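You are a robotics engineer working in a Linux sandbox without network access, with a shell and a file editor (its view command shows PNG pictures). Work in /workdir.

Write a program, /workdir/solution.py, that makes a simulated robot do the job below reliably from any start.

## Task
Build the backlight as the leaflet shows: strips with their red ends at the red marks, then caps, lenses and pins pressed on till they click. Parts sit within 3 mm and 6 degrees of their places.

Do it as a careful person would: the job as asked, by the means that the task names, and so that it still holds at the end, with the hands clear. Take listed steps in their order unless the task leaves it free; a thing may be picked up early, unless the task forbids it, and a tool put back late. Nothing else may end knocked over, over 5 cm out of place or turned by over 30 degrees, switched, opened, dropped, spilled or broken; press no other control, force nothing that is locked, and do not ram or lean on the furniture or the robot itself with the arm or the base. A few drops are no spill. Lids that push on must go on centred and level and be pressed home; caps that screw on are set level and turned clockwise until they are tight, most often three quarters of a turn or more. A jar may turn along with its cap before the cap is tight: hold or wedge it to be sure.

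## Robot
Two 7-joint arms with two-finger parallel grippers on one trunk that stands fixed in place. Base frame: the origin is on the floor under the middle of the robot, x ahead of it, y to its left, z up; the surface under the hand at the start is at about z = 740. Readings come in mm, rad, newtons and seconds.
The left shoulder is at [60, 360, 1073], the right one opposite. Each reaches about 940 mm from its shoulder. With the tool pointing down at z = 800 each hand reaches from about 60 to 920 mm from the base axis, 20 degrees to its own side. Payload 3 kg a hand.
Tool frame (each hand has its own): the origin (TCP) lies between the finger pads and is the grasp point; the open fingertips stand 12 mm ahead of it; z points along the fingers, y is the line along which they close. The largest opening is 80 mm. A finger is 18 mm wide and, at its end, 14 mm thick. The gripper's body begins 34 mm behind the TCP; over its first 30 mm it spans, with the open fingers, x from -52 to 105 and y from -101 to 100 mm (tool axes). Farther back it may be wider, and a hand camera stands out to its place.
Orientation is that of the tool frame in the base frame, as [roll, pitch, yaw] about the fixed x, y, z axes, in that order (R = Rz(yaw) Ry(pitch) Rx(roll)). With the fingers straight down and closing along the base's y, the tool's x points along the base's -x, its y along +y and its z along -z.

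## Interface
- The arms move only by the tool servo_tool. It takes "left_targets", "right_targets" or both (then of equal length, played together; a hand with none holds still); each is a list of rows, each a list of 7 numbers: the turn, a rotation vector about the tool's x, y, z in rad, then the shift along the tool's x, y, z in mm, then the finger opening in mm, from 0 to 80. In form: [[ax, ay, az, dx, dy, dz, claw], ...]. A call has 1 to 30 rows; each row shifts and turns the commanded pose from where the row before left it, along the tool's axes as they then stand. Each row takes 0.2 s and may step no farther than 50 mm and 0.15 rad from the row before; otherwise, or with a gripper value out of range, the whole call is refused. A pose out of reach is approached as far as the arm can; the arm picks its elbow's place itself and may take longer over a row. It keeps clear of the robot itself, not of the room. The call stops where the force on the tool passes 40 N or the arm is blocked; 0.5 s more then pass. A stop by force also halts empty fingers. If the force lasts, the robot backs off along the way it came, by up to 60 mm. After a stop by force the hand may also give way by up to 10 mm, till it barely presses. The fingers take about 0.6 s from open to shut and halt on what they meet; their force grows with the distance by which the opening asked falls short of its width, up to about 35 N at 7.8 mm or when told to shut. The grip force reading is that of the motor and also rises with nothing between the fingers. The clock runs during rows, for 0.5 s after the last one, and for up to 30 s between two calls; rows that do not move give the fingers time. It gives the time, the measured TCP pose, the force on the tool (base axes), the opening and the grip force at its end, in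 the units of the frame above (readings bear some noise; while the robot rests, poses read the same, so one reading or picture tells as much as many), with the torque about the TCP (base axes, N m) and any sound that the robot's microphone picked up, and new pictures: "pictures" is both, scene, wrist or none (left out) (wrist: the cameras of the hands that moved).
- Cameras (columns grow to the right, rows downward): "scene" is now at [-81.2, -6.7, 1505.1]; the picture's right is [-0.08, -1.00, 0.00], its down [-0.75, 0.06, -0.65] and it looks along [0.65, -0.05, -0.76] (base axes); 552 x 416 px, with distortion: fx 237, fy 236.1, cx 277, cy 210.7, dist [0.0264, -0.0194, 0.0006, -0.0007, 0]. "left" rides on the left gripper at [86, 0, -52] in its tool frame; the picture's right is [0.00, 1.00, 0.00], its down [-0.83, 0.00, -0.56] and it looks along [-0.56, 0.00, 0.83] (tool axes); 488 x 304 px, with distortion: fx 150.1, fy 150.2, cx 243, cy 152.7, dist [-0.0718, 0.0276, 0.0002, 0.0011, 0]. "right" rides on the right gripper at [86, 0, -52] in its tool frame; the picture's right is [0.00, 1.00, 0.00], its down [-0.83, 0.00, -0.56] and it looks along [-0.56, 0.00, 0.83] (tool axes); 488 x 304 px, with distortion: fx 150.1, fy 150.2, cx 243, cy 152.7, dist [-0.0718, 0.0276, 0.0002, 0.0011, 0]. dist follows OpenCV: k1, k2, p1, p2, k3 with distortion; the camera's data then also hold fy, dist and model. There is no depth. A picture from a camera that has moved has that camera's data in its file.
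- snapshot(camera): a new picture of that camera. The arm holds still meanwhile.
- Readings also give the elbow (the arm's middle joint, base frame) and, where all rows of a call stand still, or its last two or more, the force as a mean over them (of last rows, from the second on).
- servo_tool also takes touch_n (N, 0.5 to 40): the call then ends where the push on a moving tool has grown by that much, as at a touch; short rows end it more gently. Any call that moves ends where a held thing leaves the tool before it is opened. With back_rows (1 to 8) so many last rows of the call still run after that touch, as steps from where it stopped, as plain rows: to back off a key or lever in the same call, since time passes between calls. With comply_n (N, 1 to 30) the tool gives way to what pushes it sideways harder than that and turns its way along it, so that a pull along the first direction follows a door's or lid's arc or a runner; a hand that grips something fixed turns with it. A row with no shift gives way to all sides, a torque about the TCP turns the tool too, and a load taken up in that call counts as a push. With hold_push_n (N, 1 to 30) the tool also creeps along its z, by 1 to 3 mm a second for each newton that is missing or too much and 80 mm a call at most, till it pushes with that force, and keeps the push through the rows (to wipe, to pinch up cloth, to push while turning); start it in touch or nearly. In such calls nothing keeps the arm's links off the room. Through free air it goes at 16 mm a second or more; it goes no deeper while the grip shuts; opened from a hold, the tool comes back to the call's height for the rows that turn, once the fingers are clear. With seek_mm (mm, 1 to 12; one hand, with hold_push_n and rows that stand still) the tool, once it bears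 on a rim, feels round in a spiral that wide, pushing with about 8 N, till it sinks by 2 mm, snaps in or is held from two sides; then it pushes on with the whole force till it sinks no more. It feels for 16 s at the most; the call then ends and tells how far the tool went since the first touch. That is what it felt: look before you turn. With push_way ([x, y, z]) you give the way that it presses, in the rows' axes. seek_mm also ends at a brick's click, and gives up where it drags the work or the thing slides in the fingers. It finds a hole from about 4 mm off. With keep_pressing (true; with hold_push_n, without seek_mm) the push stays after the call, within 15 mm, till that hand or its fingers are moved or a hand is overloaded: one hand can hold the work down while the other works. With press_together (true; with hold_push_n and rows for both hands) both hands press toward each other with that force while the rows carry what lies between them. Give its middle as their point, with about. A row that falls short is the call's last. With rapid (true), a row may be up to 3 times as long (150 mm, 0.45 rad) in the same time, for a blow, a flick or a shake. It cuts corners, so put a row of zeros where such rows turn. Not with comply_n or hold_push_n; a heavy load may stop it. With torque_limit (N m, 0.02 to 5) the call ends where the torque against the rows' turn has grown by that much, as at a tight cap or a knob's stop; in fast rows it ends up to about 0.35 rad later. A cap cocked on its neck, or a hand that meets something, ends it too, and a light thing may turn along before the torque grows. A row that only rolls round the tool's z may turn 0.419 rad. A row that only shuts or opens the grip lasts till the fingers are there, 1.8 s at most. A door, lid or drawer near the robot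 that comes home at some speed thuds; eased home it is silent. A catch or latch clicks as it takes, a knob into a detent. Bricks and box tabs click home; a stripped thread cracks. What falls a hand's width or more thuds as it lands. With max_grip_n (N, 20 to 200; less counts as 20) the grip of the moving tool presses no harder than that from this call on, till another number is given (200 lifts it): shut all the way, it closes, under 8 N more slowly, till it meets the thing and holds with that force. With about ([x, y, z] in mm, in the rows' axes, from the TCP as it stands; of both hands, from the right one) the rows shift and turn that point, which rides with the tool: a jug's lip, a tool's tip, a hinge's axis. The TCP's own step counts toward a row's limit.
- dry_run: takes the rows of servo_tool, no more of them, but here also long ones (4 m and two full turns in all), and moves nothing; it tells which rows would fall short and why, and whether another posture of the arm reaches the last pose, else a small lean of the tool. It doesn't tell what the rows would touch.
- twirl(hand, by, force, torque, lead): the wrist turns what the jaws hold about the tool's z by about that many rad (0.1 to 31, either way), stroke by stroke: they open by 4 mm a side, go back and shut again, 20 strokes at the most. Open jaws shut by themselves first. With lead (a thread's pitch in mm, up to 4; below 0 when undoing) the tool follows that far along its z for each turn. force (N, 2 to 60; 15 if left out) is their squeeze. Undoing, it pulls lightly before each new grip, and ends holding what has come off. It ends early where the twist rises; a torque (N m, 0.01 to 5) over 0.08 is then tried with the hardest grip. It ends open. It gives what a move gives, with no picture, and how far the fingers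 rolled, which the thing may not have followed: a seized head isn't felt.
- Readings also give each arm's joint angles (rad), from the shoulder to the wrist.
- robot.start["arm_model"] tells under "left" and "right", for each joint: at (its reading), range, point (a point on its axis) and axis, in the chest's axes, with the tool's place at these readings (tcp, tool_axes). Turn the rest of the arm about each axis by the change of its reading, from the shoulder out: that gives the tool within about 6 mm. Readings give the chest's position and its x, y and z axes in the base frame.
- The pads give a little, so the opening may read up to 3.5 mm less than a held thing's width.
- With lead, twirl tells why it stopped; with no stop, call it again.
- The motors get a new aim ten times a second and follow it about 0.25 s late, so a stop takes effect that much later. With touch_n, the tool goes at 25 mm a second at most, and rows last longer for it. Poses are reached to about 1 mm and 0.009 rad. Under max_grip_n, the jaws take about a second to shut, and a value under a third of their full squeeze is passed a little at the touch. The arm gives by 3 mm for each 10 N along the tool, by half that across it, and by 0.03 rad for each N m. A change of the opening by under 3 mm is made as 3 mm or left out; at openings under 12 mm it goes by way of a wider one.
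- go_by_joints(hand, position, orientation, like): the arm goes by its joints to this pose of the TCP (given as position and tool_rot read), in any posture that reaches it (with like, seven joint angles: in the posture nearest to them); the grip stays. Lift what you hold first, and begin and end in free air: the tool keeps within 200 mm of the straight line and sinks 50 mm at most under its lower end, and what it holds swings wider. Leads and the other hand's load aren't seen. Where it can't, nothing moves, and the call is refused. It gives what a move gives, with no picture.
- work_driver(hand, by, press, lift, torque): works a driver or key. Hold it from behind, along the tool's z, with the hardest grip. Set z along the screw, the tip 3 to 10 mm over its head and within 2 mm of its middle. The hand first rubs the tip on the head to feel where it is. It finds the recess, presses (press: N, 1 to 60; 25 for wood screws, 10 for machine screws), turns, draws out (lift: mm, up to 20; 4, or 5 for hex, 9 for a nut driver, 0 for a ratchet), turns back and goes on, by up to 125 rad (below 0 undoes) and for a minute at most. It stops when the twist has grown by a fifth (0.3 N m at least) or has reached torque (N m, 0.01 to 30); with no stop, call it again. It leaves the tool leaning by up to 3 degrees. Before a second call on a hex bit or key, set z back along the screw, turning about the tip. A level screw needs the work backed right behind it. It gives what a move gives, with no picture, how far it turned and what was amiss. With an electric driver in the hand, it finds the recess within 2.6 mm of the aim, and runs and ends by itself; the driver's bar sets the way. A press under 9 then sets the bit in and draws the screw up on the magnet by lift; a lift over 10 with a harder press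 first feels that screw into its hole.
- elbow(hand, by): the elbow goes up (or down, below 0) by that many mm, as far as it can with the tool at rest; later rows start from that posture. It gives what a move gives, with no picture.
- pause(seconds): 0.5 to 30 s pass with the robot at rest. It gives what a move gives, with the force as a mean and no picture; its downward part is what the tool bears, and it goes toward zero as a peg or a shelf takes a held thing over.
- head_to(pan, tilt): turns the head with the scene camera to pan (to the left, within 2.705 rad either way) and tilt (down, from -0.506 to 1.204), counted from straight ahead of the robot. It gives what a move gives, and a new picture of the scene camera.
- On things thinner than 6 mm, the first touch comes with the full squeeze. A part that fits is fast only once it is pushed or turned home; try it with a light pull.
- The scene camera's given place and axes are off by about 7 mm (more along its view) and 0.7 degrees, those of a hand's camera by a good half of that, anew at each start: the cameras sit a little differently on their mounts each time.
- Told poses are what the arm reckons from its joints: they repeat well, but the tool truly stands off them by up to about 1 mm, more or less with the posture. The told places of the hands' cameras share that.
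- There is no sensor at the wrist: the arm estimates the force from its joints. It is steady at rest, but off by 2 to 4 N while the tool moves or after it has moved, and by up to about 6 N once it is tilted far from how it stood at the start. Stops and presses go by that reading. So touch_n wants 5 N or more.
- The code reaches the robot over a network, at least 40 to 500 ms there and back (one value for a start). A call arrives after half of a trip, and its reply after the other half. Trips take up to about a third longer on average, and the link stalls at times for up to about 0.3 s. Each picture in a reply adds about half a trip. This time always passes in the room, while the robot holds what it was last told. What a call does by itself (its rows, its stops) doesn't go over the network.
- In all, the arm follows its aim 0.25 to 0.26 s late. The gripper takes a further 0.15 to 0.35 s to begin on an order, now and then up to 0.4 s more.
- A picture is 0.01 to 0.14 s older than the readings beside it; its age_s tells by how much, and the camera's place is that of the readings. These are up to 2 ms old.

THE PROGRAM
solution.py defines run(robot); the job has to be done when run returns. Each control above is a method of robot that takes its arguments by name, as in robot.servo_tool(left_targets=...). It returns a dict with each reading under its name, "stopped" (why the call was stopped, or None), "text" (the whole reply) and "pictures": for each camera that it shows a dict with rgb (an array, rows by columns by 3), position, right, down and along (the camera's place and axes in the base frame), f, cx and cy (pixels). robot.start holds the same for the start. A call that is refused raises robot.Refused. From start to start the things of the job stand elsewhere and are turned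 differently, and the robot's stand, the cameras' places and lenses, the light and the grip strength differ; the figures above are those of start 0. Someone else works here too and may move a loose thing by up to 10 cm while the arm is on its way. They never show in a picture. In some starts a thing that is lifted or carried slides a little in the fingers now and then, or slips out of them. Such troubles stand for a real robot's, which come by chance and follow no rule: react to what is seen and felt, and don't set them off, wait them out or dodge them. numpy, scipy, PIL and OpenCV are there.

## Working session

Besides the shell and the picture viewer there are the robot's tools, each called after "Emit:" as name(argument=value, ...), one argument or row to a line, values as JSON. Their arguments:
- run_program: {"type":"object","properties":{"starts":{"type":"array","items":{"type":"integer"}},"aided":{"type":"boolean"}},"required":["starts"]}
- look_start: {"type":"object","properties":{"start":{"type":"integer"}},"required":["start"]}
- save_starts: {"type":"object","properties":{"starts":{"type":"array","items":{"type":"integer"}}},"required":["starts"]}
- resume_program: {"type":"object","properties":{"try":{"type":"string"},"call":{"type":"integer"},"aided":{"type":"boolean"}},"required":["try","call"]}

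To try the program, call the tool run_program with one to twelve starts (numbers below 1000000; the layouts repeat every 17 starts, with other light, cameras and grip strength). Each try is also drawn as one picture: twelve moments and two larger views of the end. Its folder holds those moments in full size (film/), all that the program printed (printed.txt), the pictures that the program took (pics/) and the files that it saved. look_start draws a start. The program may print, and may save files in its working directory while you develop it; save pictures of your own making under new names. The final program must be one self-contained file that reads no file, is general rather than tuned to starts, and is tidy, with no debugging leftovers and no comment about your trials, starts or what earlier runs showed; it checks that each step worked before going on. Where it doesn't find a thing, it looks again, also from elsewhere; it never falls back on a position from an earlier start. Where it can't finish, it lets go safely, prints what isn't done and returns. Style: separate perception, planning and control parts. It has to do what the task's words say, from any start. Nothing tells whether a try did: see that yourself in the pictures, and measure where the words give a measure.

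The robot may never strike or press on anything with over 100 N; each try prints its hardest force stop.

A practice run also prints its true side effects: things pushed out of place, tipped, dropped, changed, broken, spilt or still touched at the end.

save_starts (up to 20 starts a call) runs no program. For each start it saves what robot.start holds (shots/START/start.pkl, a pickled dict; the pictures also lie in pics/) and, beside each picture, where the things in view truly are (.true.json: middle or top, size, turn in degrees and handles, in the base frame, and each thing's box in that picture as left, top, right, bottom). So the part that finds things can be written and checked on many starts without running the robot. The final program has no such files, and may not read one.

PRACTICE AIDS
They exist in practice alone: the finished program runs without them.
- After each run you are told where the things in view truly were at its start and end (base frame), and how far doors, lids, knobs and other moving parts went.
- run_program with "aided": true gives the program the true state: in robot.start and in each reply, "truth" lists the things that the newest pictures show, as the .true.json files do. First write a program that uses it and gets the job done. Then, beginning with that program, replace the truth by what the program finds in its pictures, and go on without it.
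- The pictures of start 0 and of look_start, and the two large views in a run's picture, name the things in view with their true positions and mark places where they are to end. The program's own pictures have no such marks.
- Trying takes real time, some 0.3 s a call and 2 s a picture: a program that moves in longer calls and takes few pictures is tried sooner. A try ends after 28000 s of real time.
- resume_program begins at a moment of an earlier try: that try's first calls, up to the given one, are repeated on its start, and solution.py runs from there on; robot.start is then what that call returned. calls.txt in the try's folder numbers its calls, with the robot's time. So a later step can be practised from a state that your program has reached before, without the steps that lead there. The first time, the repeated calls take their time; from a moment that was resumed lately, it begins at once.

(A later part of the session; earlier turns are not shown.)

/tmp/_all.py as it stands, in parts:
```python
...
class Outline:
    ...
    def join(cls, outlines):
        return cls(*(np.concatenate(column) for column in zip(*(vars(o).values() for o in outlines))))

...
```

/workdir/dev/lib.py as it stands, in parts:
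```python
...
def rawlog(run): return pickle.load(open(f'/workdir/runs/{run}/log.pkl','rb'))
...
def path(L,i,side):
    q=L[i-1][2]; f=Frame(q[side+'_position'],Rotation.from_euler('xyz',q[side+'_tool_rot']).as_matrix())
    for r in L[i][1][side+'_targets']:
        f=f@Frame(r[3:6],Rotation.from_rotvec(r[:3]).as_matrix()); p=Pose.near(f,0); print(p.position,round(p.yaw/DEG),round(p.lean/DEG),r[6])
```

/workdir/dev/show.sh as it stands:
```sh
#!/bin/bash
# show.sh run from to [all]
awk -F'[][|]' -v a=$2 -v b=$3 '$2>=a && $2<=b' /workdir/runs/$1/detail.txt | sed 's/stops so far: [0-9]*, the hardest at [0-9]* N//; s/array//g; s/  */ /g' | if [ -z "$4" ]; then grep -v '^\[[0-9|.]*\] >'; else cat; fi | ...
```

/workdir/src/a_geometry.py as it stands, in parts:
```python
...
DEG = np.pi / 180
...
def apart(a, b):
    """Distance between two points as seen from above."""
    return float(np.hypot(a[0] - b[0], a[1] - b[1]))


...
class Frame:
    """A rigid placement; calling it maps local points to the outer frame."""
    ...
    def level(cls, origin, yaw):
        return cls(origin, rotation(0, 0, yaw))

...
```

```bash
cd /workdir; cat > /tmp/t2.py <<'E'
import sys; sys.path.insert(0,'/workdir/dev')
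from lib import *
L=rawlog('020_start68'); last=None
for i,(n,k,q) in enumerate(L[:260]):
    T=q.get('truth') or []
    ch=[t for t in T if 'chassis' in t['name']]
    if not ch: continue
    c=ch[0]; F=Frame.level(c['centre'],c['yaw']*DEG)
    s=[(t['centre'],t['yaw'],t['tilt'],t['foot_top_z']) for t in T if 'strip' in t['name'] and apart(t['centre'],c['centre'])<12]
    cur=(c['centre'],c['yaw'],s)
    if cur!=last: print(i,cur)
    last=cur
E
python3 /tmp/t2.py; sed -n 140,334p src/a_geometry.py
```

```text
0 ([563.0, -34.0, 750.0], 17.0, [])
46 ([563.0, -34.0, 750.0], 17.0, [([563.0, -34.0, 805.0], 17.0, 0, [799.0, 810.0])])
47 ([563.0, -34.0, 750.0], 17.0, [([562.0, -34.0, 775.0], 17.0, 0, [770.0, 780.0])])
48 ([563.0, -34.0, 750.0], 17.0, [([563.0, -34.0, 764.0], 17.0, 0, [759.0, 769.0])])
49 ([563.0, -34.0, 750.0], 17.0, [([563.0, -34.0, 756.0], 17.0, 0, [751.0, 760.0])])
51 ([563.0, -34.0, 750.0], 17.0, [([563.0, -34.0, 755.0], 17.0, 0, [751.0, 760.0])])
148 ([563.0, -34.0, 750.0], 17.0, [([564.0, -34.0, 755.0], 17.0, 0, [751.0, 760.0])])
185 ([563.0, -33.0, 750.0], 17.0, [([564.0, -34.0, 755.0], 17.0, 0, [751.0, 760.0])])
205 ([561.0, -34.0, 750.0], 17.0, [([564.0, -33.0, 755.0], 18.0, 0, [750.0, 759.0])])
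222 ([561.0, -34.0, 750.0], 17.0, [([564.0, -33.0, 755.0], 18.0, 0, [751.0, 760.0])])
231 ([561.0, -34.0, 750.0], 17.0, [([564.0, -33.0, 755.0], 18.0, 0, [750.0, 759.0])])
235 ([561.0, -34.0, 750.0], 17.0, [([564.0, -33.0, 755.0], 18.0, 0, [751.0, 760.0])])
247 ([561.0, -34.0, 750.0], 17.0, [([564.0, -33.0, 755.0], 18.0, 0, [750.0, 759.0])])

def block(xs, ys, top, bottom=0.0):
    """The corners of a box."""
    return np.array(list(itertools.product(xs, ys, (bottom, top))), float)


def slab(half, top, bottom=0.0):
    return block((-half[0], half[0]), (-half[1], half[1]), top, bottom)


def post(radius, top, bottom, x, y):
    return np.vstack([ring(radius, top, 12), ring(radius, bottom, 12)]) + (x, y, 0)


# =============================================================================
# Drawings of the things
# =============================================================================

NOMINAL_TABLE = 740.0

# The chassis: origin under its middle, x away from the red marks.
CHASSIS_HALF = (171.8, 103.7)
WALL_HEIGHT = 19.3
WALL_THICKNESS = 3.0
FLOOR_HEIGHT = 3.5
RIB_ROWS = (-60.0, 0.0, 60.0)
RIB_HALF_WIDTH = 6.5
RIB_HEIGHT = 10.3
STUD_HEIGHT = 21.0
MARK_SPAN = (-165.2, -152.0)
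MARK_HALF_WIDTH = 10.75
MARK_HEIGHT = 5.5
SOCKETS = ((-40.0, 30.0), (40.0, -30.0))
SOCKET_RADIUS = 7.75
SOCKET_BORE = 2.7
SOCKET_HEIGHT = 11.0
LAID_STRIP_HEIGHT = 13.0

# A strip: origin in the middle of its upper face, x away from the red end.
STRIP_HALF = (150.0, 10.0)
STRIP_THICKNESS = 2.0
STRIP_HOLES = (-118.0, 135.0)
HOLE_RADIUS = 2.3
DIODES = (-80.0, 0.0, 80.0)
DIODE_RADIUS = 2.5
DIODE_HEIGHT = 3.0
PLUG_SPAN = (-148.0, -136.0)
PLUG_HALF_WIDTH = 7.0
PLUG_HEIGHT = 6.7
PLUG = vec(sum(PLUG_SPAN) / 2, 0, PLUG_HEIGHT)

# What the parts are supplied on: origin under the middle, x along the longer side.
TRAY_HEIGHT = 12.0
HOLDER_HALF = (90.0, 62.5)
HOLDER_HOLES = ((-69.0, -25.0, TRAY_HEIGHT), (-69.0, 25.0, TRAY_HEIGHT))
HOLDER_BORE = 3.0
BOARD_HALF = (65.0, 35.0)
RACK_HALF = (100.0, 67.5)
RACK_PLATE = 5.0
RACK_HEIGHT = 18.0
RACK_BAR = (84.0, 96.0)

# The leaflet: origin in the middle of its lower edge, x toward its back.
LEAFLET_HALF_WIDTH = 210.0
LEAFLET_HEIGHT = 265.0
LEAFLET_RAKE = 110.0
LEAFLET_DEPTH = 195.0

# Each thing as convex pieces.
CHASSIS_DETAILS = (
    [post(HOLE_RADIUS, STUD_HEIGHT, RIB_HEIGHT, x, y) for x in STRIP_HOLES for y in RIB_ROWS]
    + [post(SOCKET_RADIUS, SOCKET_HEIGHT, FLOOR_HEIGHT, x, y) for x, y in SOCKETS]
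    + [block(MARK_SPAN, (y - MARK_HALF_WIDTH, y + MARK_HALF_WIDTH), MARK_HEIGHT, FLOOR_HEIGHT) for y in RIB_ROWS])
CHASSIS_PIECES = (
    [slab(CHASSIS_HALF, FLOOR_HEIGHT)]
    + [block((x * CHASSIS_HALF[0], x * (CHASSIS_HALF[0] - WALL_THICKNESS)), (-CHASSIS_HALF[1], CHASSIS_HALF[1]),
             WALL_HEIGHT + 1) for x in (-1, 1)]
    + [block((-CHASSIS_HALF[0], CHASSIS_HALF[0]), (y * CHASSIS_HALF[1], y * (CHASSIS_HALF[1] - WALL_THICKNESS)),
             WALL_HEIGHT + 1) for y in (-1, 1)]
    + [slab((STRIP_HALF[0], RIB_HALF_WIDTH), LAID_STRIP_HEIGHT - STRIP_THICKNESS) + (0, y, 0) for y in RIB_ROWS]
    + CHASSIS_DETAILS)
STRIP_DETAILS = ([block(PLUG_SPAN, (-PLUG_HALF_WIDTH, PLUG_HALF_WIDTH), PLUG_HEIGHT)]
                 + [post(DIODE_RADIUS + 1, DIODE_HEIGHT, 0, x, 0) for x in DIODES])
STRIP_PIECES = STRIP_DETAILS + [block((x, x + 30), (-STRIP_HALF[1], STRIP_HALF[1]), 0, -STRIP_THICKNESS)
                                for x in np.arange(-STRIP_HALF[0], STRIP_HALF[0], 30)]
PIECES = {
    "chassis": CHASSIS_PIECES,
    "holder": [slab(HOLDER_HALF, TRAY_HEIGHT)],
    "board": [slab(BOARD_HALF, TRAY_HEIGHT)],
    "rack": [slab(RACK_HALF, RACK_PLATE)] + [block(x * vec(*RACK_BAR), (-RACK_HALF[1], RACK_HALF[1]), RACK_HEIGHT)
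                                             for x in (-1, 1)],
    "leaflet": [block((share * LEAFLET_RAKE - 4, LEAFLET_DEPTH), (-LEAFLET_HALF_WIDTH - 4, LEAFLET_HALF_WIDTH + 4),
                      (share + 0.05) * LEAFLET_HEIGHT) for share in np.arange(0, 1, 0.05)],
}


@dataclass(frozen=True)
class Kind:
    """A small part, round about its z, with the origin in the middle of its drum.

    profile runs from the middle of the underside round to the middle of the
    top; each corner has its radius, its height and how light the face before it is.
    """
    name: str
    radius: float
    half_height: float
    profile: tuple
    colour: tuple
    brightness: tuple
    side_light: float

    @property
    def pieces(self):
        corners = [ring(radius, height, 12) for radius, height, _ in self.profile]
        return [np.vstack(pair) for pair in zip(corners, corners[1:])]

    @property
    def drum(self):
        """The part's widest stretch, short of its rounded edges."""
        return np.vstack([ring(self.radius, side * (self.half_height - 1)) for side in (-1, 1)])

    def hoops(self):
        """Points round the part at each corner of its profile and at short steps in between."""
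        corners = np.array(self.profile)[:, :2]
        return np.vstack([ring(*step, 72) for a, b in zip(corners, corners[1:])
                          for step in np.linspace(a, b, 2 + int(abs(b - a)[1] / 3))])


CAP = Kind("cap", 6.0, 5.5,
           ((0, 2.5, 0), (2.6, 2.5, 0.1), (2.6, -5.5, 0.25), (6, -5.5, 1), (6, 4.7, 1), (5.3, 5.5, 1), (0, 5.5, 1)),
           (0.24, 0.45, 1.0), (80, 230), 0.42)
LENS = Kind("lens", 9.0, 4.1,
            ((0, -1, 0), (4.3, -1, 0.62), (4.3, -4.1, 0.9), (8.9, -4.1, 1), (8.9, 2.5, 1), (7.7, 4.1, 1),
             (2.3, 4.1, 1), (0, 4.1, 0.64)),
            (0.92, 0.975, 1.0), (130, 270), 0.34)
PIN = Kind("pin", 6.5, 4.0,
           ((0, -10.5, 0), (1.5, -10.5, 1), (2.5, -9.3, 1), (2.5, -4, 0.85), (6.5, -4, 1), (6.5, 4, 1), (3.5, 4, 1),
            (1, 16.7, 1), (0, 16.7, 1)),
           (1.0, 0.99, 0.88), (130, 270), 0.5)
PEG_TIP = vec(0, 0, -10.5)
SPIKE_TIP = vec(0, 0, 16.7)


@dataclass(eq=False)
class Part:
    """A part whose axis has fallen from upright by tilt, toward yaw; quality is how well its picture was explained."""
    kind: Kind
    centre: np.ndarray
    yaw: float = 0.0
    tilt: float = 0.0
    quality: float = 1.0

    @classmethod
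    def at(cls, kind, frame):
        return cls(kind, frame.origin, bearing(frame.axis), float(np.arccos(np.clip(frame.axis[2], -1, 1))))

    @property
    def frame(self):
        return Frame(self.centre, rotation(0, 0, self.yaw) @ rotation(0, self.tilt, 0))

    @property
    def upright(self):
        return self.tilt < 12 * DEG

    @property
    def inverted(self):
        return self.tilt > 168 * DEG

    @property
    def clearance(self):
        """How far the centre lies above the lowest edge of the drum."""
        return self.kind.radius * np.sin(self.tilt) + self.kind.half_height * abs(np.cos(self.tilt))


# The gripper, in the tool frame.
CAMERA = vec(86, 0, -52)
CAMERA_TILT = 34 * DEG
CAMERA_PROFILE = ((32, -62), (68, -62), (88, -49), (105, -63), (105, -90))
FINGER_TIP = 12.0
FINGER_HALF_WIDTH = 9.0
FINGER_THICKNESS = 14.0


def finger_boxes(opening):
    """Lower and upper corners of the boxes that hold both fingers."""
    gap = opening / 2
    one = [((-FINGER_HALF_WIDTH, gap, -7), (FINGER_HALF_WIDTH, gap + FINGER_THICKNESS, FINGER_TIP)),
           ((-10, gap + 3, -16), (10, gap + 20, -4)),
           ((-11, gap + 5, -40), (11, gap + 27, -14))]
    other = [((a[0], -b[1], a[2]), (b[0], -a[1], b[2])) for a, b in one]
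    return np.array(one + other, float)


PALM_BOX = np.array([(-32, -102, -100), (32, 102, -35)], float)
```

```bash
cd /workdir; W=200 dev/show.sh 020_start68 44 54 all; W=200 dev/show.sh 020_start68 130 204 | grep -v 'examine\|grip \|ADVANCE\|CLICK$' | cut -c1-180;
```

```text
[44|153.1] grip 18.9 [-0. 0. 7.5] seating
[45|154.3] > elbow R0 [673.3, -272.5, 768.4] F[-0.3, -1.3, 0.6] op18.9/33.5 {'hand': 'right', 'by': 300} right hand out of reach, approached as far as the arm can: row 1
[46|157.0] chassis (([562.6, -34.1, 740.4]), 16.8)
[46|157.0] in hand (([-0.3, 0.1, -0.4]), ([ 0.2, 0. , -0. ]))
[47|158.5] chassis (([562.6, -33.8, 740.5]), 16.77)
[47|158.5] in hand (([0.1, 0.3, 0.2]), ([0. , 0.4, 0. ]))
[49|161.9] lower right (563,-34,761.2 y17 l0) over 0.0 xy [0.6 0.3] yaw 0.24 F [-1.2 -1.7 1.4] 
[53|168.4] chassis (([563.2, -33.9, 740.6]), 16.89)
[53|168.4] LAID
[53|168.4] ADVANCE None
[131|302.3] SEATED 7
[132|306.7] INSPECT right cap[ 805.2 -533.4 746. ] t0 y0 q0.94 T cap d[-0.2 0.4 -1. ] t0 y-76.0
[136|319.6] chassis (([564.3, -34.4, 740.8]), 16.88)
[138|322.8] lower right (454,-68,769.0 y195 l10) over 5.5 xy [0. 0.6] yaw 0.03 F [ 0. -1.3 -1.3] touch 
[140|324.6] PRESS 13 -1/1@3.8 -2/1@1.5 xy [-0.4 0.4] op 10.9
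[146|329.5] PRESS 27 0/1@0.7 6/3@0.6 12/4@0.5 17/4@0.5 22/5@0.4 23/4@-0.7! xy [-0.2 0.4] op 10.9
[149|333.5] SEATED 8
[150|338.3] INSPECT right cap[ 562.1 -460.6 746. ] t0 y0 q0.96 T cap d[-0.1 0.6 -1. ] t0 y-83.0
[154|349.6] chassis (([564.3, -34.4, 740.8]), 16.84)
[156|352.8] lower right (470,-125,769.2 y210 l10) over 6.2 xy [0.1 0.4] yaw 0.06 F [ 0.5 -0.5 -1.5] touch 
[158|354.5] PRESS 13 3/2@6.0 -2/0@1.9 xy [-0.2 -0. ] op 10.7
[164|359.4] PRESS 27 4/1@1.1 6/2@1.1 12/4@1.0 17/3@0.9 23/5@0.8 22/3@-0.1! xy [-0.2 0.2] op 10.7
[167|363.2] SEATED 9
[168|366.9] chassis (([563.6, -34.2, 740.3]), 17.04)
[168|366.9] filled? cap at (-118, 60) None
[169|369.4] chassis (([563.8, -34.8, 741.2]), 17.12)
[170|371.8] chassis (([563.6, -34.6, 740.4]), 17.04)
[172|380.5] INSPECT left lens[651.7 159.5 744.6] t0 y0 q0.98 T lens d[49.3 68.5 11.4] t0 y-90.0
[174|386.1] lower left (652,160,753.8 y-0 l0) over 0.4 xy [0. 0.1] yaw -0.09 F [-1. -0.4 0.6] 
[176|390.2] chassis (([562.6, -33.5, 741.1]), 16.89)
[177|392.6] lower left (657,-68,768.1 y0 l0) over 0.4 xy [0.3 0.1] yaw -0.03 F [-2.5 1.9 3.4] 
[183|397.5] PRESS 27 7/4@0.4 11/6@0.3 12/6@0.3 14/4@0.3 18/6@0.2 20/5@-1.0! xy [ 0. -0.1] op 16.6
[186|401.6] SEATED 10
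[187|404.7] INSPECT left lens[534. 256.1 744.6] t0 y0 q0.99 T lens d[ 1. -1.1 -0.6] t0 y78.0
[191|415.1] chassis (([562.7, -32.6, 740.7]), 16.97)
[192|417.4] lower left (581,-90,767.9 y0 l0) over 0.8 xy [ 0.4 -0.7] yaw -0.44 F [-3.9 0.9 2.9] 
[196|420.9] PRESS 27 6/3@0.6 10/4@0.6 14/6@0.6 16/5@-0.3! xy [ 0.1 -1. ] op 16.6
[199|424.9] SEATED 11
[200|428.3] INSPECT left lens[700.3 228.8 756.6] t0 y0 q0.99 T lens d[ 0.7 -0.8 -0.6] t0 y-90.0
[204|438.6] chassis (([562.8, -32.6, 740.5]), 17.11)
```

```bash
cd /workdir; cat > /tmp/t2.py <<'E'
import sys; sys.path.insert(0,'/workdir/dev')
from lib import *
L=rawlog('020_start68'); last=None
for i in (199,203,204,205,206,212,215,221):
    q=L[i][2]
    print(i,q['clock'],q['left_position'],q['left_contact_force'],q['right_position'],len(L[i][1].get('left_targets',[])),list(q['pictures']))
    print('   ',[(t['name'].split()[-1],*[int(x) for x in t['centre']],int(t['yaw']),t['tilt']) for t in q['truth'] if apart(t['centre'],(562,-34))<170])
E
python3 /tmp/t2.py
```

```text
199 424.9 [580.6, -90.1, 798.1] [-2.6, -0.5, 0.0] [380.6, -520.2, 961.3] 5 []
    [('chassis', 563, -33, 750, 17, 0), ('strip', 546, 24, 755, 17, 0), ('strip', 564, -34, 755, 17, 0), ('strip', 581, -90, 755, 17, 0), ('cap', 692, 6, 759, -136, 0), ('cap', 451, -68, 759, 61, 0), ('cap', 675, 64, 759, -30, 0), ('cap', 710, -51, 759, -74, 0), ('cap', 433, -11, 759, 44, 0), ('cap', 468, -126, 759, -7, 0), ('lens', 581, -90, 757, 78, 0)]
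203 435.7 [699.5, 228.6, 766.0] [-0.6, 0.5, -0.6] [380.7, -520.1, 961.3] 2 []
    [('chassis', 563, -33, 750, 17, 0), ('strip', 546, 24, 755, 17, 0), ('strip', 564, -34, 755, 17, 0), ('strip', 581, -90, 755, 17, 0), ('cap', 692, 6, 759, -136, 0), ('cap', 451, -68, 759, 61, 0), ('cap', 675, 64, 759, -30, 0), ('cap', 433, -11, 759, 44, 0), ('cap', 468, -126, 759, -7, 0), ('lens', 581, -90, 757, 78, 0)]
204 438.6 [639.4, -10.0, 788.8] [-1.3, 0.9, 0.2] [380.5, -520.0, 961.6] 11 ['left']
    [('chassis', 563, -33, 750, 17, 0), ('strip', 546, 24, 755, 17, 0), ('strip', 564, -34, 755, 17, 0), ('strip', 581, -90, 755, 17, 0), ('cap', 692, 6, 759, -136, 0), ('cap', 451, -68, 759, 61, 0), ('cap', 675, 64, 759, -30, 0), ('cap', 710, -51, 759, -74, 0), ('cap', 433, -11, 759, 44, 0), ('cap', 468, -126, 759, -7, 0), ('lens', 640, -10, 779, -90, 1), ('lens', 581, -90, 757, 78, 0)]
205 440.9 [639.7, -9.1, 767.7] [-0.4, 1.4, 1.9] [380.4, -520.1, 961.6] 8 []
    [('chassis', 561, -34, 750, 17, 0), ('strip', 544, 23, 755, 17, 0), ('strip', 564, -33, 755, 18, 0), ('strip', 580, -90, 755, 17, 0), ('cap', 690, 7, 759, -136, 0), ('cap', 449, -69, 759, 61, 0), ('cap', 673, 64, 759, -30, 0), ('cap', 708, -51, 759, -74, 0), ('cap', 431, -11, 759, 45, 0), ('cap', 467, -126, 759, -7, 0), ('lens', 640, -9, 758, -90, 1), ('lens', 580, -90, 757, 78, 0)]
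206 441.8 [639.7, -9.1, 767.6] [-0.8, 1.5, 5.8] [380.3, -520.1, 961.7] 1 []
    [('chassis', 561, -34, 750, 17, 0), ('strip', 544, 23, 755, 17, 0), ('strip', 564, -33, 755, 18, 0), ('strip', 580, -90, 755, 17, 0), ('cap', 690, 7, 759, -136, 0), ('cap', 449, -69, 759, 61, 0), ('cap', 673, 64, 759, -30, 0), ('cap', 708, -51, 759, -74, 0), ('cap', 431, -11, 759, 45, 0), ('cap', 467, -126, 759, -7, 0), ('lens', 640, -9, 758, -90, 1), ('lens', 580, -90, 757, 78, 0)]
212 446.7 [640.1, -8.8, 766.4] [-2.9, 1.9, 23.9] [380.0, -520.1, 961.8] 1 []
    [('chassis', 561, -34, 750, 17, 0), ('strip', 544, 23, 755, 17, 0), ('strip', 564, -33, 755, 18, 0), ('strip', 580, -90, 755, 17, 0), ('cap', 690, 7, 759, -136, 0), ('cap', 449, -69, 759, 61, 0), ('cap', 672, 64, 759, -30, 0), ('cap', 708, -51, 759, -74, 0), ('cap', 431, -11, 759, 45, 0), ('cap', 466, -126, 759, -7, 0), ('lens', 640, -9, 757, -90, 0), ('lens', 580, -90, 757, 78, 0)]
215 450.8 [640.6, -9.1, 796.1] [-2.1, 0.6, -1.4] [380.4, -520.1, 961.6] 5 []
    [('chassis', 561, -34, 750, 17, 0), ('strip', 544, 23, 755, 17, 0), ('strip', 564, -33, 755, 18, 0), ('strip', 580, -90, 755, 17, 0), ('cap', 690, 6, 759, -136, 0), ('cap', 449, -69, 759, 61, 0), ('cap', 672, 64, 759, -30, 0), ('cap', 708, -51, 759, -74, 0), ('cap', 431, -11, 759, 45, 0), ('cap', 466, -126, 759, -7, 0), ('lens', 640, -9, 757, -90, 0), ('lens', 580, -90, 757, 78, 0)]
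221 466.2 [560.8, -33.3, 768.9] [-2.0, -0.4, -0.5] [380.5, -520.3, 961.5] 8 []
    [('chassis', 561, -34, 750, 17, 0), ('strip', 544, 23, 755, 17, 0), ('strip', 564, -33, 755, 18, 0), ('strip', 580, -90, 755, 17, 0), ('cap', 690, 6, 759, -136, 0), ('cap', 449, -69, 759, 61, 0), ('cap', 672, 64, 759, -30, 0), ('cap', 708, -51, 759, -74, 0), ('cap', 431, -11, 759, 45, 0), ('cap', 466, -126, 759, -7, 0), ('lens', 640, -9, 757, -90, 0), ('lens', 580, -90, 757, 78, 0), ('lens', 561, -33, 759, -90, 1), ('lens', 656, -67, 757, 154, 0)]
```

```bash
cd /workdir; cat > /tmp/t3.py <<'E'
import re,glob,numpy as np
rows=[]
for f in sorted(glob.glob('/workdir/runs/01[5-9]_*/detail.txt')+glob.glob('/workdir/runs/02*/detail.txt')):
    L=open(f).read().split('\n'); kind=None; seating=False; cur=None
    for l in L:
        if 'ADVANCE' in l: kind=l.split()[-1]; seating=False; cur=None
        if ' grip ' in l: seating='seating' in l
        if kind=='lens' and seating:
            m=re.search(r'lower (\w+) \S+ y\S+ l(\S+)\) over (\S+)',l)
            if m and cur is None: cur=dict(run=f.split('/')[-2],call=l.split('|')[0][1:],over=float(m[3]),tr=[],click='CLICK' in l,done=False,lean=m[2]); rows.append(cur)
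            elif m: cur['done']=True
            if cur and 'PRESS' in l and not cur['done']:
                cur['tr']+=[(int(a),float(b),c) for a,b,c in re.findall(r'(-?\d+)/\d+@(-?[\d.]+)(!?)',l)]
            if cur and 'FROM ABOVE' in l: cur['above']=True
            if cur and 'did not click' in l: cur['fail']=True
print(len(rows))
import collections
h=collections.defaultdict(lambda:[0,0,0])
for r in rows:
    # height at which it stands under ~13 N
    t=[b for a,b,c in r['tr'] if a<=15 and not c]
    z=min(t+[r['over']]); r['z']=z
    k=round(np.floor(z/0.2+1e-6)*0.2,1); h[k][2 if r.get('fail') else 1 if r.get('above') else 0]+=1
for k in sorted(h): print(k,h[k])
for r in rows:
    if r['z']>1.25 or r.get('above'): print(r['run'],r['call'],r['over'],r['z'],'FAIL' if r.get('fail') else 'above' if r.get('above') else '',' '.join(f'{a}@{b}{c}' for a,b,c in r['tr'])[:130])
E
python3 /tmp/t3.py
```

```text
258
-1.0 [1, 1, 0]
-0.6 [1, 0, 0]
-0.4 [3, 0, 0]
-0.2 [4, 0, 0]
0.0 [21, 0, 0]
0.2 [20, 2, 0]
0.4 [28, 3, 0]
0.6 [39, 4, 1]
0.8 [31, 11, 0]
1.0 [22, 7, 0]
1.2 [22, 6, 2]
1.4 [8, 5, 1]
1.6 [1, 3, 0]
1.8 [2, 2, 2]
2.0 [1, 0, 2]
2.2 [0, 0, 1]
9.4 [1, 0, 0]
015_start17 114 0.6 0.6 above 
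015_start17 139 0.5 0.5 above 
015_start17 160 0.7 0.7 above 
015_start18 100 0.3 0.3 above 
015_start18 127 1.8 1.8 above 
015_start18 151 1.0 1.0 above 
015_start20 92 0.9 0.9 above 
015_start20 114 1.6 1.6 above 
015_start20 135 1.5 1.5 above 
015_start23 101 0.9 0.9 above 
015_start23 123 1.4 1.4 above 
015_start23 139 1.0 1.0 above 
015_start24 148 1.5 1.5 above 
015_start24 162 1.3 1.3 above 
015_start24 187 1.2 1.2 above 
015_start26 122 1.1 1.1 above 
015_start26 148 1.6 1.6 above 
015_start26 170 0.9 0.9 above 
015_start28 108 1.3 1.3 above 
015_start28 135 1.9 1.9 above 
015_start31 120 1.3 1.3 above 
015_start31 141 1.6 1.6 above 
015_start31 165 1.0 1.0 above 
017_start37 424 1.2 1.1 above 5@1.1 9@1.1 14@1.1 18@1.0 22@0.9 26@0.7 30@0.5
017_start38 195 -0.8 -0.9 above 3@-0.9
017_start38 261 0.6 0.5 above 5@0.6 9@0.5 12@0.5 16@0.5 19@0.4 23@0.1 25@-0.0 28@-0.1
017_start39 427 1.3 1.3 above 7@1.3 11@1.3 15@1.3 18@1.3 22@1.2 25@1.0 29@0.9
017_start39 478 1.1 0.9 above 5@1.0 9@1.0 12@0.9 16@0.9 20@0.8 24@0.8 28@0.6
017_start39 516 1.6 1.5  4@1.5 9@1.5 13@1.5 18@1.4 21@1.4 26@1.2 27@-0.2!
017_start40 282 1.9 1.3 FAIL 7@1.9 11@1.6 15@1.3 18@1.2 23@0.8 29@0.3
017_start43 290 1.1 0.9 above 5@1.0 8@1.0 11@1.0 15@0.9 18@0.9 22@0.8 24@0.7 28@0.6
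017_start43 369 1.4 1.3  4@1.3 7@1.3 10@1.3 13@1.3 16@1.2 19@1.2 20@-0.1!
017_start43 406 2.2 1.9  4@2.1 7@2.0 10@1.9 14@1.9 17@1.9 20@1.8 22@0.4!
017_start45 325 1.4 1.4 above 8@1.4 12@1.4 15@1.4 18@1.4 21@1.3 25@1.2 28@1.1
017_start45 420 1.5 1.3  10@1.5 14@1.3 14@0.0!
017_start47 223 1.0 0.8 above 4@0.9 7@0.8 11@0.8 14@0.8 18@0.8 22@0.7 24@0.7 27@0.5
017_start47 264 1.6 1.4  5@1.5 8@1.5 12@1.4 14@0.3!
017_start47 277 1.5 1.4  5@1.4 5@1.0!
017_start47 289 1.4 1.4  7@1.4 10@0.2!
017_start48 248 1.6 1.3  3@1.4 7@1.3 9@0.3!
017_start48 276 0.9 0.7 above 3@0.8 6@0.7 9@0.7 13@0.7 16@0.7 20@0.6 23@0.6 25@0.5 28@0.3
017_start49 193 1.1 0.9 above 6@0.9 9@0.9 13@0.9 17@0.9 20@0.9 24@0.8 26@0.6 29@0.4
017_start49 240 1.0 0.8 above 7@0.9 11@0.9 15@0.8 19@0.8 22@0.8 27@0.6 30@0.2
017_start49 260 0.5 0.5 above 9@0.5 13@0.5 16@0.5 20@0.4 25@0.4 28@0.4
017_start49 419 1.6 1.5 above 6@1.5 10@1.5 14@1.5 18@1.4 23@1.4 26@1.3 30@1.2
019_start54 220 1.4 1.3  5@1.3 10@1.3 14@1.3 18@1.3 21@1.2 25@0.8 29@0.3
019_start54 236 1.5 1.3  4@1.4 9@1.4 10@1.4 14@1.3 18@1.3 21@1.2 24@0.9 25@-0.5!
020_start52 259 1.4 1.3  4@1.3 8@0.3!
020_start53 219 1.0 0.8 above 6@0.9 10@0.9 13@0.8 16@0.8 19@0.8 23@0.8 26@0.7 29@0.6
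020_start53 253 1.0 0.8 above 7@0.9 11@0.9 15@0.8 18@0.8 22@0.8 24@0.7 28@0.5
020_start53 311 1.2 1.1 above 6@1.1 10@1.1 12@1.1 16@1.1 19@1.0 23@0.9 26@0.8 29@0.5
020_start55 222 1.5 1.3  5@1.4 7@1.3 11@1.3 16@1.3 17@1.2 22@1.2 24@0.2!
020_start55 280 1.5 1.3 above 5@1.4 8@1.3 12@1.3 15@1.3 18@1.3 22@1.3 25@1.2 28@1.0
020_start57 220 0.6 0.6 above 10@0.6 11@0.6 16@0.6 18@0.6 21@0.6 24@0.5 28@0.4
020_start57 242 0.6 0.3 above 6@0.5 10@0.4 14@0.3 18@0.3 22@0.3 26@0.3 29@0.2
020_start57 271 2.0 1.9  5@2.0 9@1.9 11@1.9 15@1.9 18@1.8 21@1.8 22@0.3!
020_start57 336 2.1 2.1 FAIL 6@2.1 12@2.1 15@2.1 20@2.1 23@2.0 27@1.8
020_start61 208 1.0 0.8 above 6@0.9 10@0.9 13@0.8 17@0.8 21@0.8 24@0.8 28@0.7
020_start61 281 1.2 1.1 above 6@1.1 10@1.1 14@1.1 17@1.1 21@1.1 23@1.0 27@1.0
020_start61 313 1.7 1.5  6@1.6 10@1.6 12@1.5 16@1.5 20@1.5 22@1.4 23@0.4!
020_start61 342 1.5 1.3  6@1.4 11@1.4 14@1.3 19@1.2 22@0.1!
020_start63 258 1.5 1.3  3@1.4 6@1.4 9@1.3 13@1.3 16@1.2 19@1.0 22@-0.1!
020_start63 311 1.4 1.3 FAIL 5@1.3 9@1.3 14@1.3 18@1.2 22@0.9 23@0.0 27@-0.4 26@-2.2
020_start64 195 1.5 1.4  5@1.4 9@1.4 12@1.4 17@1.4 19@1.3 23@1.3 26@1.3 30@1.2
020_start64 212 1.7 1.6  8@1.6 12@1.6 13@0.6!
020_start66 282 1.9 1.5  5@1.8 9@1.5 13@1.5 18@1.5 23@1.4 26@1.1 28@-0.5!
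020_start68 221 1.9 1.9 FAIL 4@2.0 7@2.0 11@1.9 14@1.9 18@1.8 21@1.1 23@0.9 25@0.1 28@-0.2
020_start68 281 2.2 2.0  5@2.1 9@2.0 13@2.0 18@2.0 22@2.0 26@2.0 29@1.9
020_start68 306 1.9 1.8 FAIL 6@1.9 9@1.9 13@1.8 18@1.8 21@1.7 24@0.7 24@0.0 28@-0.4
020_start68 352 1.8 1.4  5@1.7 9@1.4 11@0.2!
020_start68 390 2.2 2.2 FAIL 5@2.3 7@2.3 12@2.2 15@2.2 19@1.8 20@1.3 24@1.1 27@0.6 30@0.6
020_start68 515 0.7 0.7 FAIL 5@0.9 8@0.8 13@0.8 17@0.8 21@0.7 24@0.4 25@-1.3
020_start68 588 1.5 1.5 FAIL 4@1.7 6@1.6 11@1.6 14@1.5 18@0.8 20@0.5 24@0.1 27@-0.4 28@-0.4
020_start68 648 9.7 9.4  3@9.5 7@9.4 12@9.4 15@9.4
020_start68 759 2.1 2.1 FAIL 3@2.2 6@2.2 10@2.1 15@2.1 18@1.7 21@1.2 22@0.4 26@0.4 29@0.1
```

```bash
cd /workdir; cat src/b2_chassis.py
```

```text
# =============================================================================
# Perception: the large things
# =============================================================================

class Overview:
    """Several views merged into one plan of the workplace, at one height."""

    GRAIN = 4.0

    def __init__(self, views, height):
        self.points = grid(np.arange(200, 1100, self.GRAIN), np.arange(-800, 801, self.GRAIN), height)
        self.colours = [view.colours_at(view.project(self.points)) for view in views]
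        self.weights = [view.sees(self.points) * unit(view.camera.origin - self.points)[..., 2] ** 4
                        for view in views]

    def votes(self, test):
        """From 1 where all views pass a colour test to -1 where none does; 0 where none sees."""
        return (sum(weight * np.where(test(colours), 1, -1) for colours, weight in zip(self.colours, self.weights))
                / (sum(self.weights) + 0.01))

    def covered_by(self, frame, half, margin=0.0):
        return (abs(frame.inverse()(self.points)[..., :2]) < vec(*half) + margin).all(-1)

    def best_match(self, votes, pattern, size, yaws):
        """Where a pattern agrees best with the votes: the score, 2 at most, and its x, y and yaw.

        pattern(x, y) gives the regions that should and that should not have votes.
        """
        steps = np.arange(-(size // self.GRAIN), size // self.GRAIN + 1) * self.GRAIN
        best = (-np.inf,)
        for yaw in yaws:
            x, y, _ = np.moveaxis(grid(steps, steps) @ rotation(0, 0, yaw), -1, 0)
            inside, around = pattern(x, y)
            scores = cv2.filter2D(votes, -1, inside / inside.sum() - around / around.sum(),
                                  borderType=cv2.BORDER_CONSTANT)
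            cell = np.unravel_index(scores.argmax(), scores.shape)
            best = max(best, (scores[cell], *self.points[cell][:2], yaw))
        return best

    def find_box(self, votes, half, table, least):
        def pattern(x, y):
            beyond = np.maximum(abs(x) - half[0], abs(y) - half[1])
            return beyond < -2, (beyond > 3) & (beyond < 14)

        score, x, y, yaw = self.best_match(votes, pattern, np.hypot(*half) + 20, np.arange(0, 180, 3) * DEG)
        return Frame.level((x, y, table), yaw) if score > least else None


def slid(frame):
    """Placement for fit_outline: a frame that slides, rises and turns about its z."""
    return lambda values, _view=None: frame @ Frame.level(values[:3], values[3])


def nudged(frame):
    """Placement for fit_outline: a frame that moves freely."""
    return lambda values, _view=None: frame @ Frame.nudge(values)


def fit_level(views, outline_from, frame, spread, reaches):
    fit = fit_outline(views, outline_from, slid(frame), spread, reaches)
    return slid(frame)(fit.values), fit


def both_ways(frame):
    return [frame, frame @ Frame.level((0, 0, 0), np.pi)]


def balance_colours(views, table):
    """A first white balance, from the colour that fills most of the workplace."""
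    points = grid(np.arange(350, 800, 10), np.arange(-600, 601, 10), table)
    colours = np.concatenate([view.colours(points) for view in views]) + 1
    greener = colours[colours[:, 0] < np.percentile(colours[:, 0] / colours[:, 1], 50) * colours[:, 1]]
    views[0].optics.gain = views[0].optics.gain * TABLE_COLOUR / np.median(greener, axis=0)


def top_edges(half, height, mix):
    """Outline of a box's top, for fit_outline."""
    outline = Outline.rectangle((-half[0], half[0]), (-half[1], half[1]), height, mix, spacing=8, trim=6)
    return lambda _eye: outline


def box_contour(half, height, mix):
    return lambda eye: Outline.silhouette([slab(half, height)], eye, mix, spacing=3)


rim_outline = top_edges(CHASSIS_HALF, WALL_HEIGHT, NOT_GREEN)
holder_outline = box_contour(HOLDER_HALF, TRAY_HEIGHT, NOT_GREEN + DARK)


def over_the_wall(outline, eye):
    """Leaves out what the chassis' own walls hide."""
    shares = (WALL_HEIGHT - outline.points[:, 2:]) / (eye[2] - outline.points[:, 2:])
    crossing = outline.points + shares * (eye - outline.points)
    return outline.where((abs(crossing[:, :2]) < vec(*CHASSIS_HALF) - WALL_THICKNESS - 2).all(1))


def socket_outline(eye, x=0.0, y=0.0):
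    body = np.vstack([ring(SOCKET_RADIUS, MARK_HEIGHT), ring(SOCKET_RADIUS, SOCKET_HEIGHT)]) + vec(x, y, 0)
    return Outline.join([Outline.silhouette([body], eye, DARK, spacing=2),
                         Outline.circle((x, y, SOCKET_HEIGHT), SOCKET_BORE, DARK, 12)])


def chassis_outline(eye, bare_rows=RIB_ROWS):
    """The red marks, the sockets and the far edges of the ribs that are still bare."""
    pieces = [socket_outline(eye, x, y) for x, y in SOCKETS]
    for y in RIB_ROWS:
        mark = Outline.rectangle(MARK_SPAN, (y - MARK_HALF_WIDTH, y + MARK_HALF_WIDTH), MARK_HEIGHT, RED)
        lid = RIB_HEIGHT if y in bare_rows else LAID_STRIP_HEIGHT + PLUG_HEIGHT
        hidden_from = -STRIP_HALF[0] - 1 - max(0.0, eye[0] + STRIP_HALF[0]) * (lid - MARK_HEIGHT) / (eye[2] - lid)
        pieces.append(mark.where(mark.points[:, 0] < hidden_from))
    for y in bare_rows:
        for side in (-1, 1):
            edge = y + side * RIB_HALF_WIDTH
            if side * (edge - eye[1]) > 0:
                pieces.append(Outline.line((side * 110, edge, RIB_HEIGHT), (-side * 110, edge, RIB_HEIGHT),
                                           DARK, spacing=12))
    return over_the_wall(Outline.join(pieces), eye)


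def find_chassis(views, table):
    """Searches the whole table for the chassis; returns its frame, or None."""
    overview = Overview(views, table + WALL_HEIGHT)
    frame = overview.find_box(overview.votes(is_neutral), CHASSIS_HALF, table, 1.0)
    if frame is None:
        return None
    frame, _ = fit_level(views, rim_outline, frame, (10, 10, 0.01, 0.05), (6, 4, 3))
    marks = grid(np.arange(MARK_SPAN[0] - 4, MARK_SPAN[1] + 9, 2), np.add.outer(RIB_ROWS, (-6, 0, 6)).ravel(),
                 MARK_HEIGHT)
    redness = [sum((view.colours(way(marks)) @ RED > 30).sum() for view in views) for way in both_ways(frame)]
    return both_ways(frame)[int(np.argmax(redness))] if max(redness) > 2 * min(redness) + 5 else None


def darkest_spot(view, point, scope=7.0):
    """Looks for a hole of the holder near a point; returns how much darker than the top it is, and its middle."""
    steps = np.arange(-scope - 4, scope + 4.1, 0.5)
    points = point + grid(steps, steps)
    if not view.sees(point + ring(scope, 0, 8)).all():
        return 0.0, point
    light = cv2.GaussianBlur(view.colours_at(view.project(points)).mean(-1), (0, 0), 3)
    inner = np.s_[8:-8, 8:-8]
    cell = np.unravel_index(light[inner].argmin(), light[inner].shape)
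    return 1 - light[inner][cell] / np.percentile(light, 30), points[inner][cell]


def find_hole(view, point):
    """The middle of the holder's hole near a point, or None."""
    darkness, spot = darkest_spot(view, point)
    if darkness < 0.25:
        return None
    rim = Outline.circle((0, 0, 0), HOLDER_BORE, DARK)
    return fit_level([view], lambda _eye: rim, Frame(spot), (1, 1, 0.01, 0.001), (2, 2))[0].origin


def find_furniture(views, table):
    """Finds the chassis, the leaflet and what the parts are supplied on; returns their frames by name."""
    found = {"chassis": find_chassis(views, table)}
    low, trays = Overview(views, table), Overview(views, table + TRAY_HEIGHT)
    elsewhere = ~trays.covered_by(found["chassis"], CHASSIS_HALF, 4) if found["chassis"] else 1
    green, wood = trays.votes(is_table), trays.votes(is_wood)

    def lower_edge(x, y):
        along = abs(y) < LEAFLET_HALF_WIDTH
        beside = (abs(abs(y) - LEAFLET_HALF_WIDTH - 25) < 15) & (abs(x - 8) < 8)
        return along & (x > 3) & (x < 45), (along & (x < -4) & (x > -20)) | beside

    score, x, y, yaw = low.best_match(-low.votes(is_table) * elsewhere * (low.points[..., 0] > 700), lower_edge,
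                                      LEAFLET_HALF_WIDTH + 50, np.arange(-44, 45, 2) * DEG)
    if score > 1.2:
        found["leaflet"] = Frame.level((x, y, table), yaw)
        elsewhere = elsewhere & ~trays.covered_by(found["leaflet"] @ Frame((200, 0, 0)), (200, LEAFLET_HALF_WIDTH), 20)
    found["holder"] = trays.find_box(np.maximum(trays.votes(is_black), -green - 1) * elsewhere, HOLDER_HALF, table, 1.0)
    found["board"] = trays.find_box(wood * elsewhere, BOARD_HALF, table, 1.3)
    if found["board"]:
        elsewhere = elsewhere & ~trays.covered_by(found["board"], BOARD_HALF, 6)
    found["rack"] = trays.find_box(np.where(elsewhere, (wood - green) / 2, -1), RACK_HALF, table, 0.7)
    for name, outline_from in (("holder", holder_outline), ("board", top_edges(BOARD_HALF, TRAY_HEIGHT, PALE)),
                               ("rack", top_edges(RACK_HALF, RACK_PLATE, NOT_GREEN))):
        if found[name]:
            found[name], _ = fit_level(views, outline_from, found[name], (4, 4, 0.01, 0.04), (3, 2, 2))
    if found["holder"]:
        found["holder"] = max(both_ways(found["holder"]), key=lambda way: sum(
            darkest_spot(view, hole)[0] ** 2 for view in views for hole in way(HOLDER_HOLES)))
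    return {name: frame for name, frame in found.items() if frame}


def calibrate(views, chassis):
    """Learns a camera's mount error and colour cast from its views of the bare chassis.

    Returns the chassis' frame as that arm sees it, or None if the views don't agree.
    """
    optics = views[0].optics

    def place(values, view):
        return (view.camera @ Frame.nudge(values[4:]).inverse() @ view.told.inverse()
                @ slid(chassis)(values))

    spread = (8, 8, 0.05, 0.03, 5, 5, 5, 0.01, 0.01, 0.01)
    rough = fit_outline(views, rim_outline, place, spread, (22, 18, 14, 10, 6, 4, 3))
    fine = fit_outline(views, chassis_outline, place, spread, (4, 3, 2, 2, 2), rough.values)
    if rough.support < 0.7 or fine.support < 0.5:
        return None
    optics.mount, optics.calibrated = Frame.nudge(fine.values[4:]), True
    chassis = slid(chassis)(fine.values)
    floor = chassis(grid(range(-120, 121, 10), (-36, -24, 24, 36), FLOOR_HEIGHT))
    white = np.concatenate([view.colours(floor) for view in views])
    white = white[((white / optics.gain).max(1) < 250) & (white.min(1) > 120)]
    if len(white):
        optics.gain = optics.gain / np.median(white / white[:, 1:2], axis=0)
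    return chassis


def strip_outline(_eye=None):
    x, y = STRIP_HALF
    return Outline.join(
        [Outline.line((-side * 130, -side * y, 0), (side * 130, -side * y, 0), ANY, 8) for side in (1, -1)]
        + [Outline.circle((x, 0, 0), HOLE_RADIUS, DARK, 8) for x in STRIP_HOLES]
        + [Outline.circle((x, 0, DIODE_HEIGHT), DIODE_RADIUS, YELLOW, 12) for x in DIODES]
        + [Outline.rectangle(PLUG_SPAN, (-PLUG_HALF_WIDTH, PLUG_HALF_WIDTH), PLUG_HEIGHT, RED, 4)])


def fit_strip(views, frame, spread=(6, 6, 6, 0.05, 0.03, 0.03)):
    """Refines a strip's frame; returns None if no strip is there."""
    fit = fit_outline(views, strip_outline, nudged(frame), spread, (5, 3, 2, 2))
    return frame @ Frame.nudge(fit.values) if fit.support > 0.56 and fit.count > 25 else None


def find_strips(views, table):
    """Finds strips by a red plug with three yellow diodes in line."""
    yaws = np.arange(0, 360, 0.5) * DEG
    probes = np.array([[(x + dx, 0, DIODE_HEIGHT) for dx in (0, -9, 9)] for x in DIODES]) - PLUG
    fan = np.stack([probes @ rotation(0, 0, yaw).T for yaw in yaws])
    plugs = [(view, ray) for view in views for ray, pixels in view.blobs(is_red, view.rays) if pixels > 5]
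    strips = []
    for view, ray in sorted(plugs, key=lambda plug: plug[1][2]):
        guesses = np.array([view.at_height(ray, table + height + PLUG_HEIGHT) for height in range(2, 24, 3)])
        if any(apart(guess, strip(PLUG)) < 12 for guess in guesses for strip in strips):
            continue
        points = (guesses[:, None, None, None] + fan).reshape(-1, 3, 3)
        yellow = np.array([other.colours_at(other.project(points)) @ YELLOW for other in views])
        seen = np.array([other.sees(points[:, 0]) for other in views])
        contrast = (seen * (yellow[..., 0] - yellow[..., 1:].max(-1))).max(0).clip(0, 50)
        scores = contrast.reshape(len(guesses), len(yaws), len(DIODES)).sum(-1)
        index, turn = np.unravel_index(scores.argmax(), scores.shape)
        guess = Frame.level(guesses[index], yaws[turn]) @ Frame(-PLUG)
        # The two arms don't quite agree, so only one of them is asked.
        nearest = sorted((other for other in views if other.optics is view.optics),
                         key=lambda other: (other is not view, apart(other.camera.origin, guess.origin)))
        strip = scores.max() > 45 and fit_strip(nearest[:3], guess)
        if strip and all(apart(strip.origin, other.origin) > 12 for other in strips):
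            strips.append(strip)
    return strips
```

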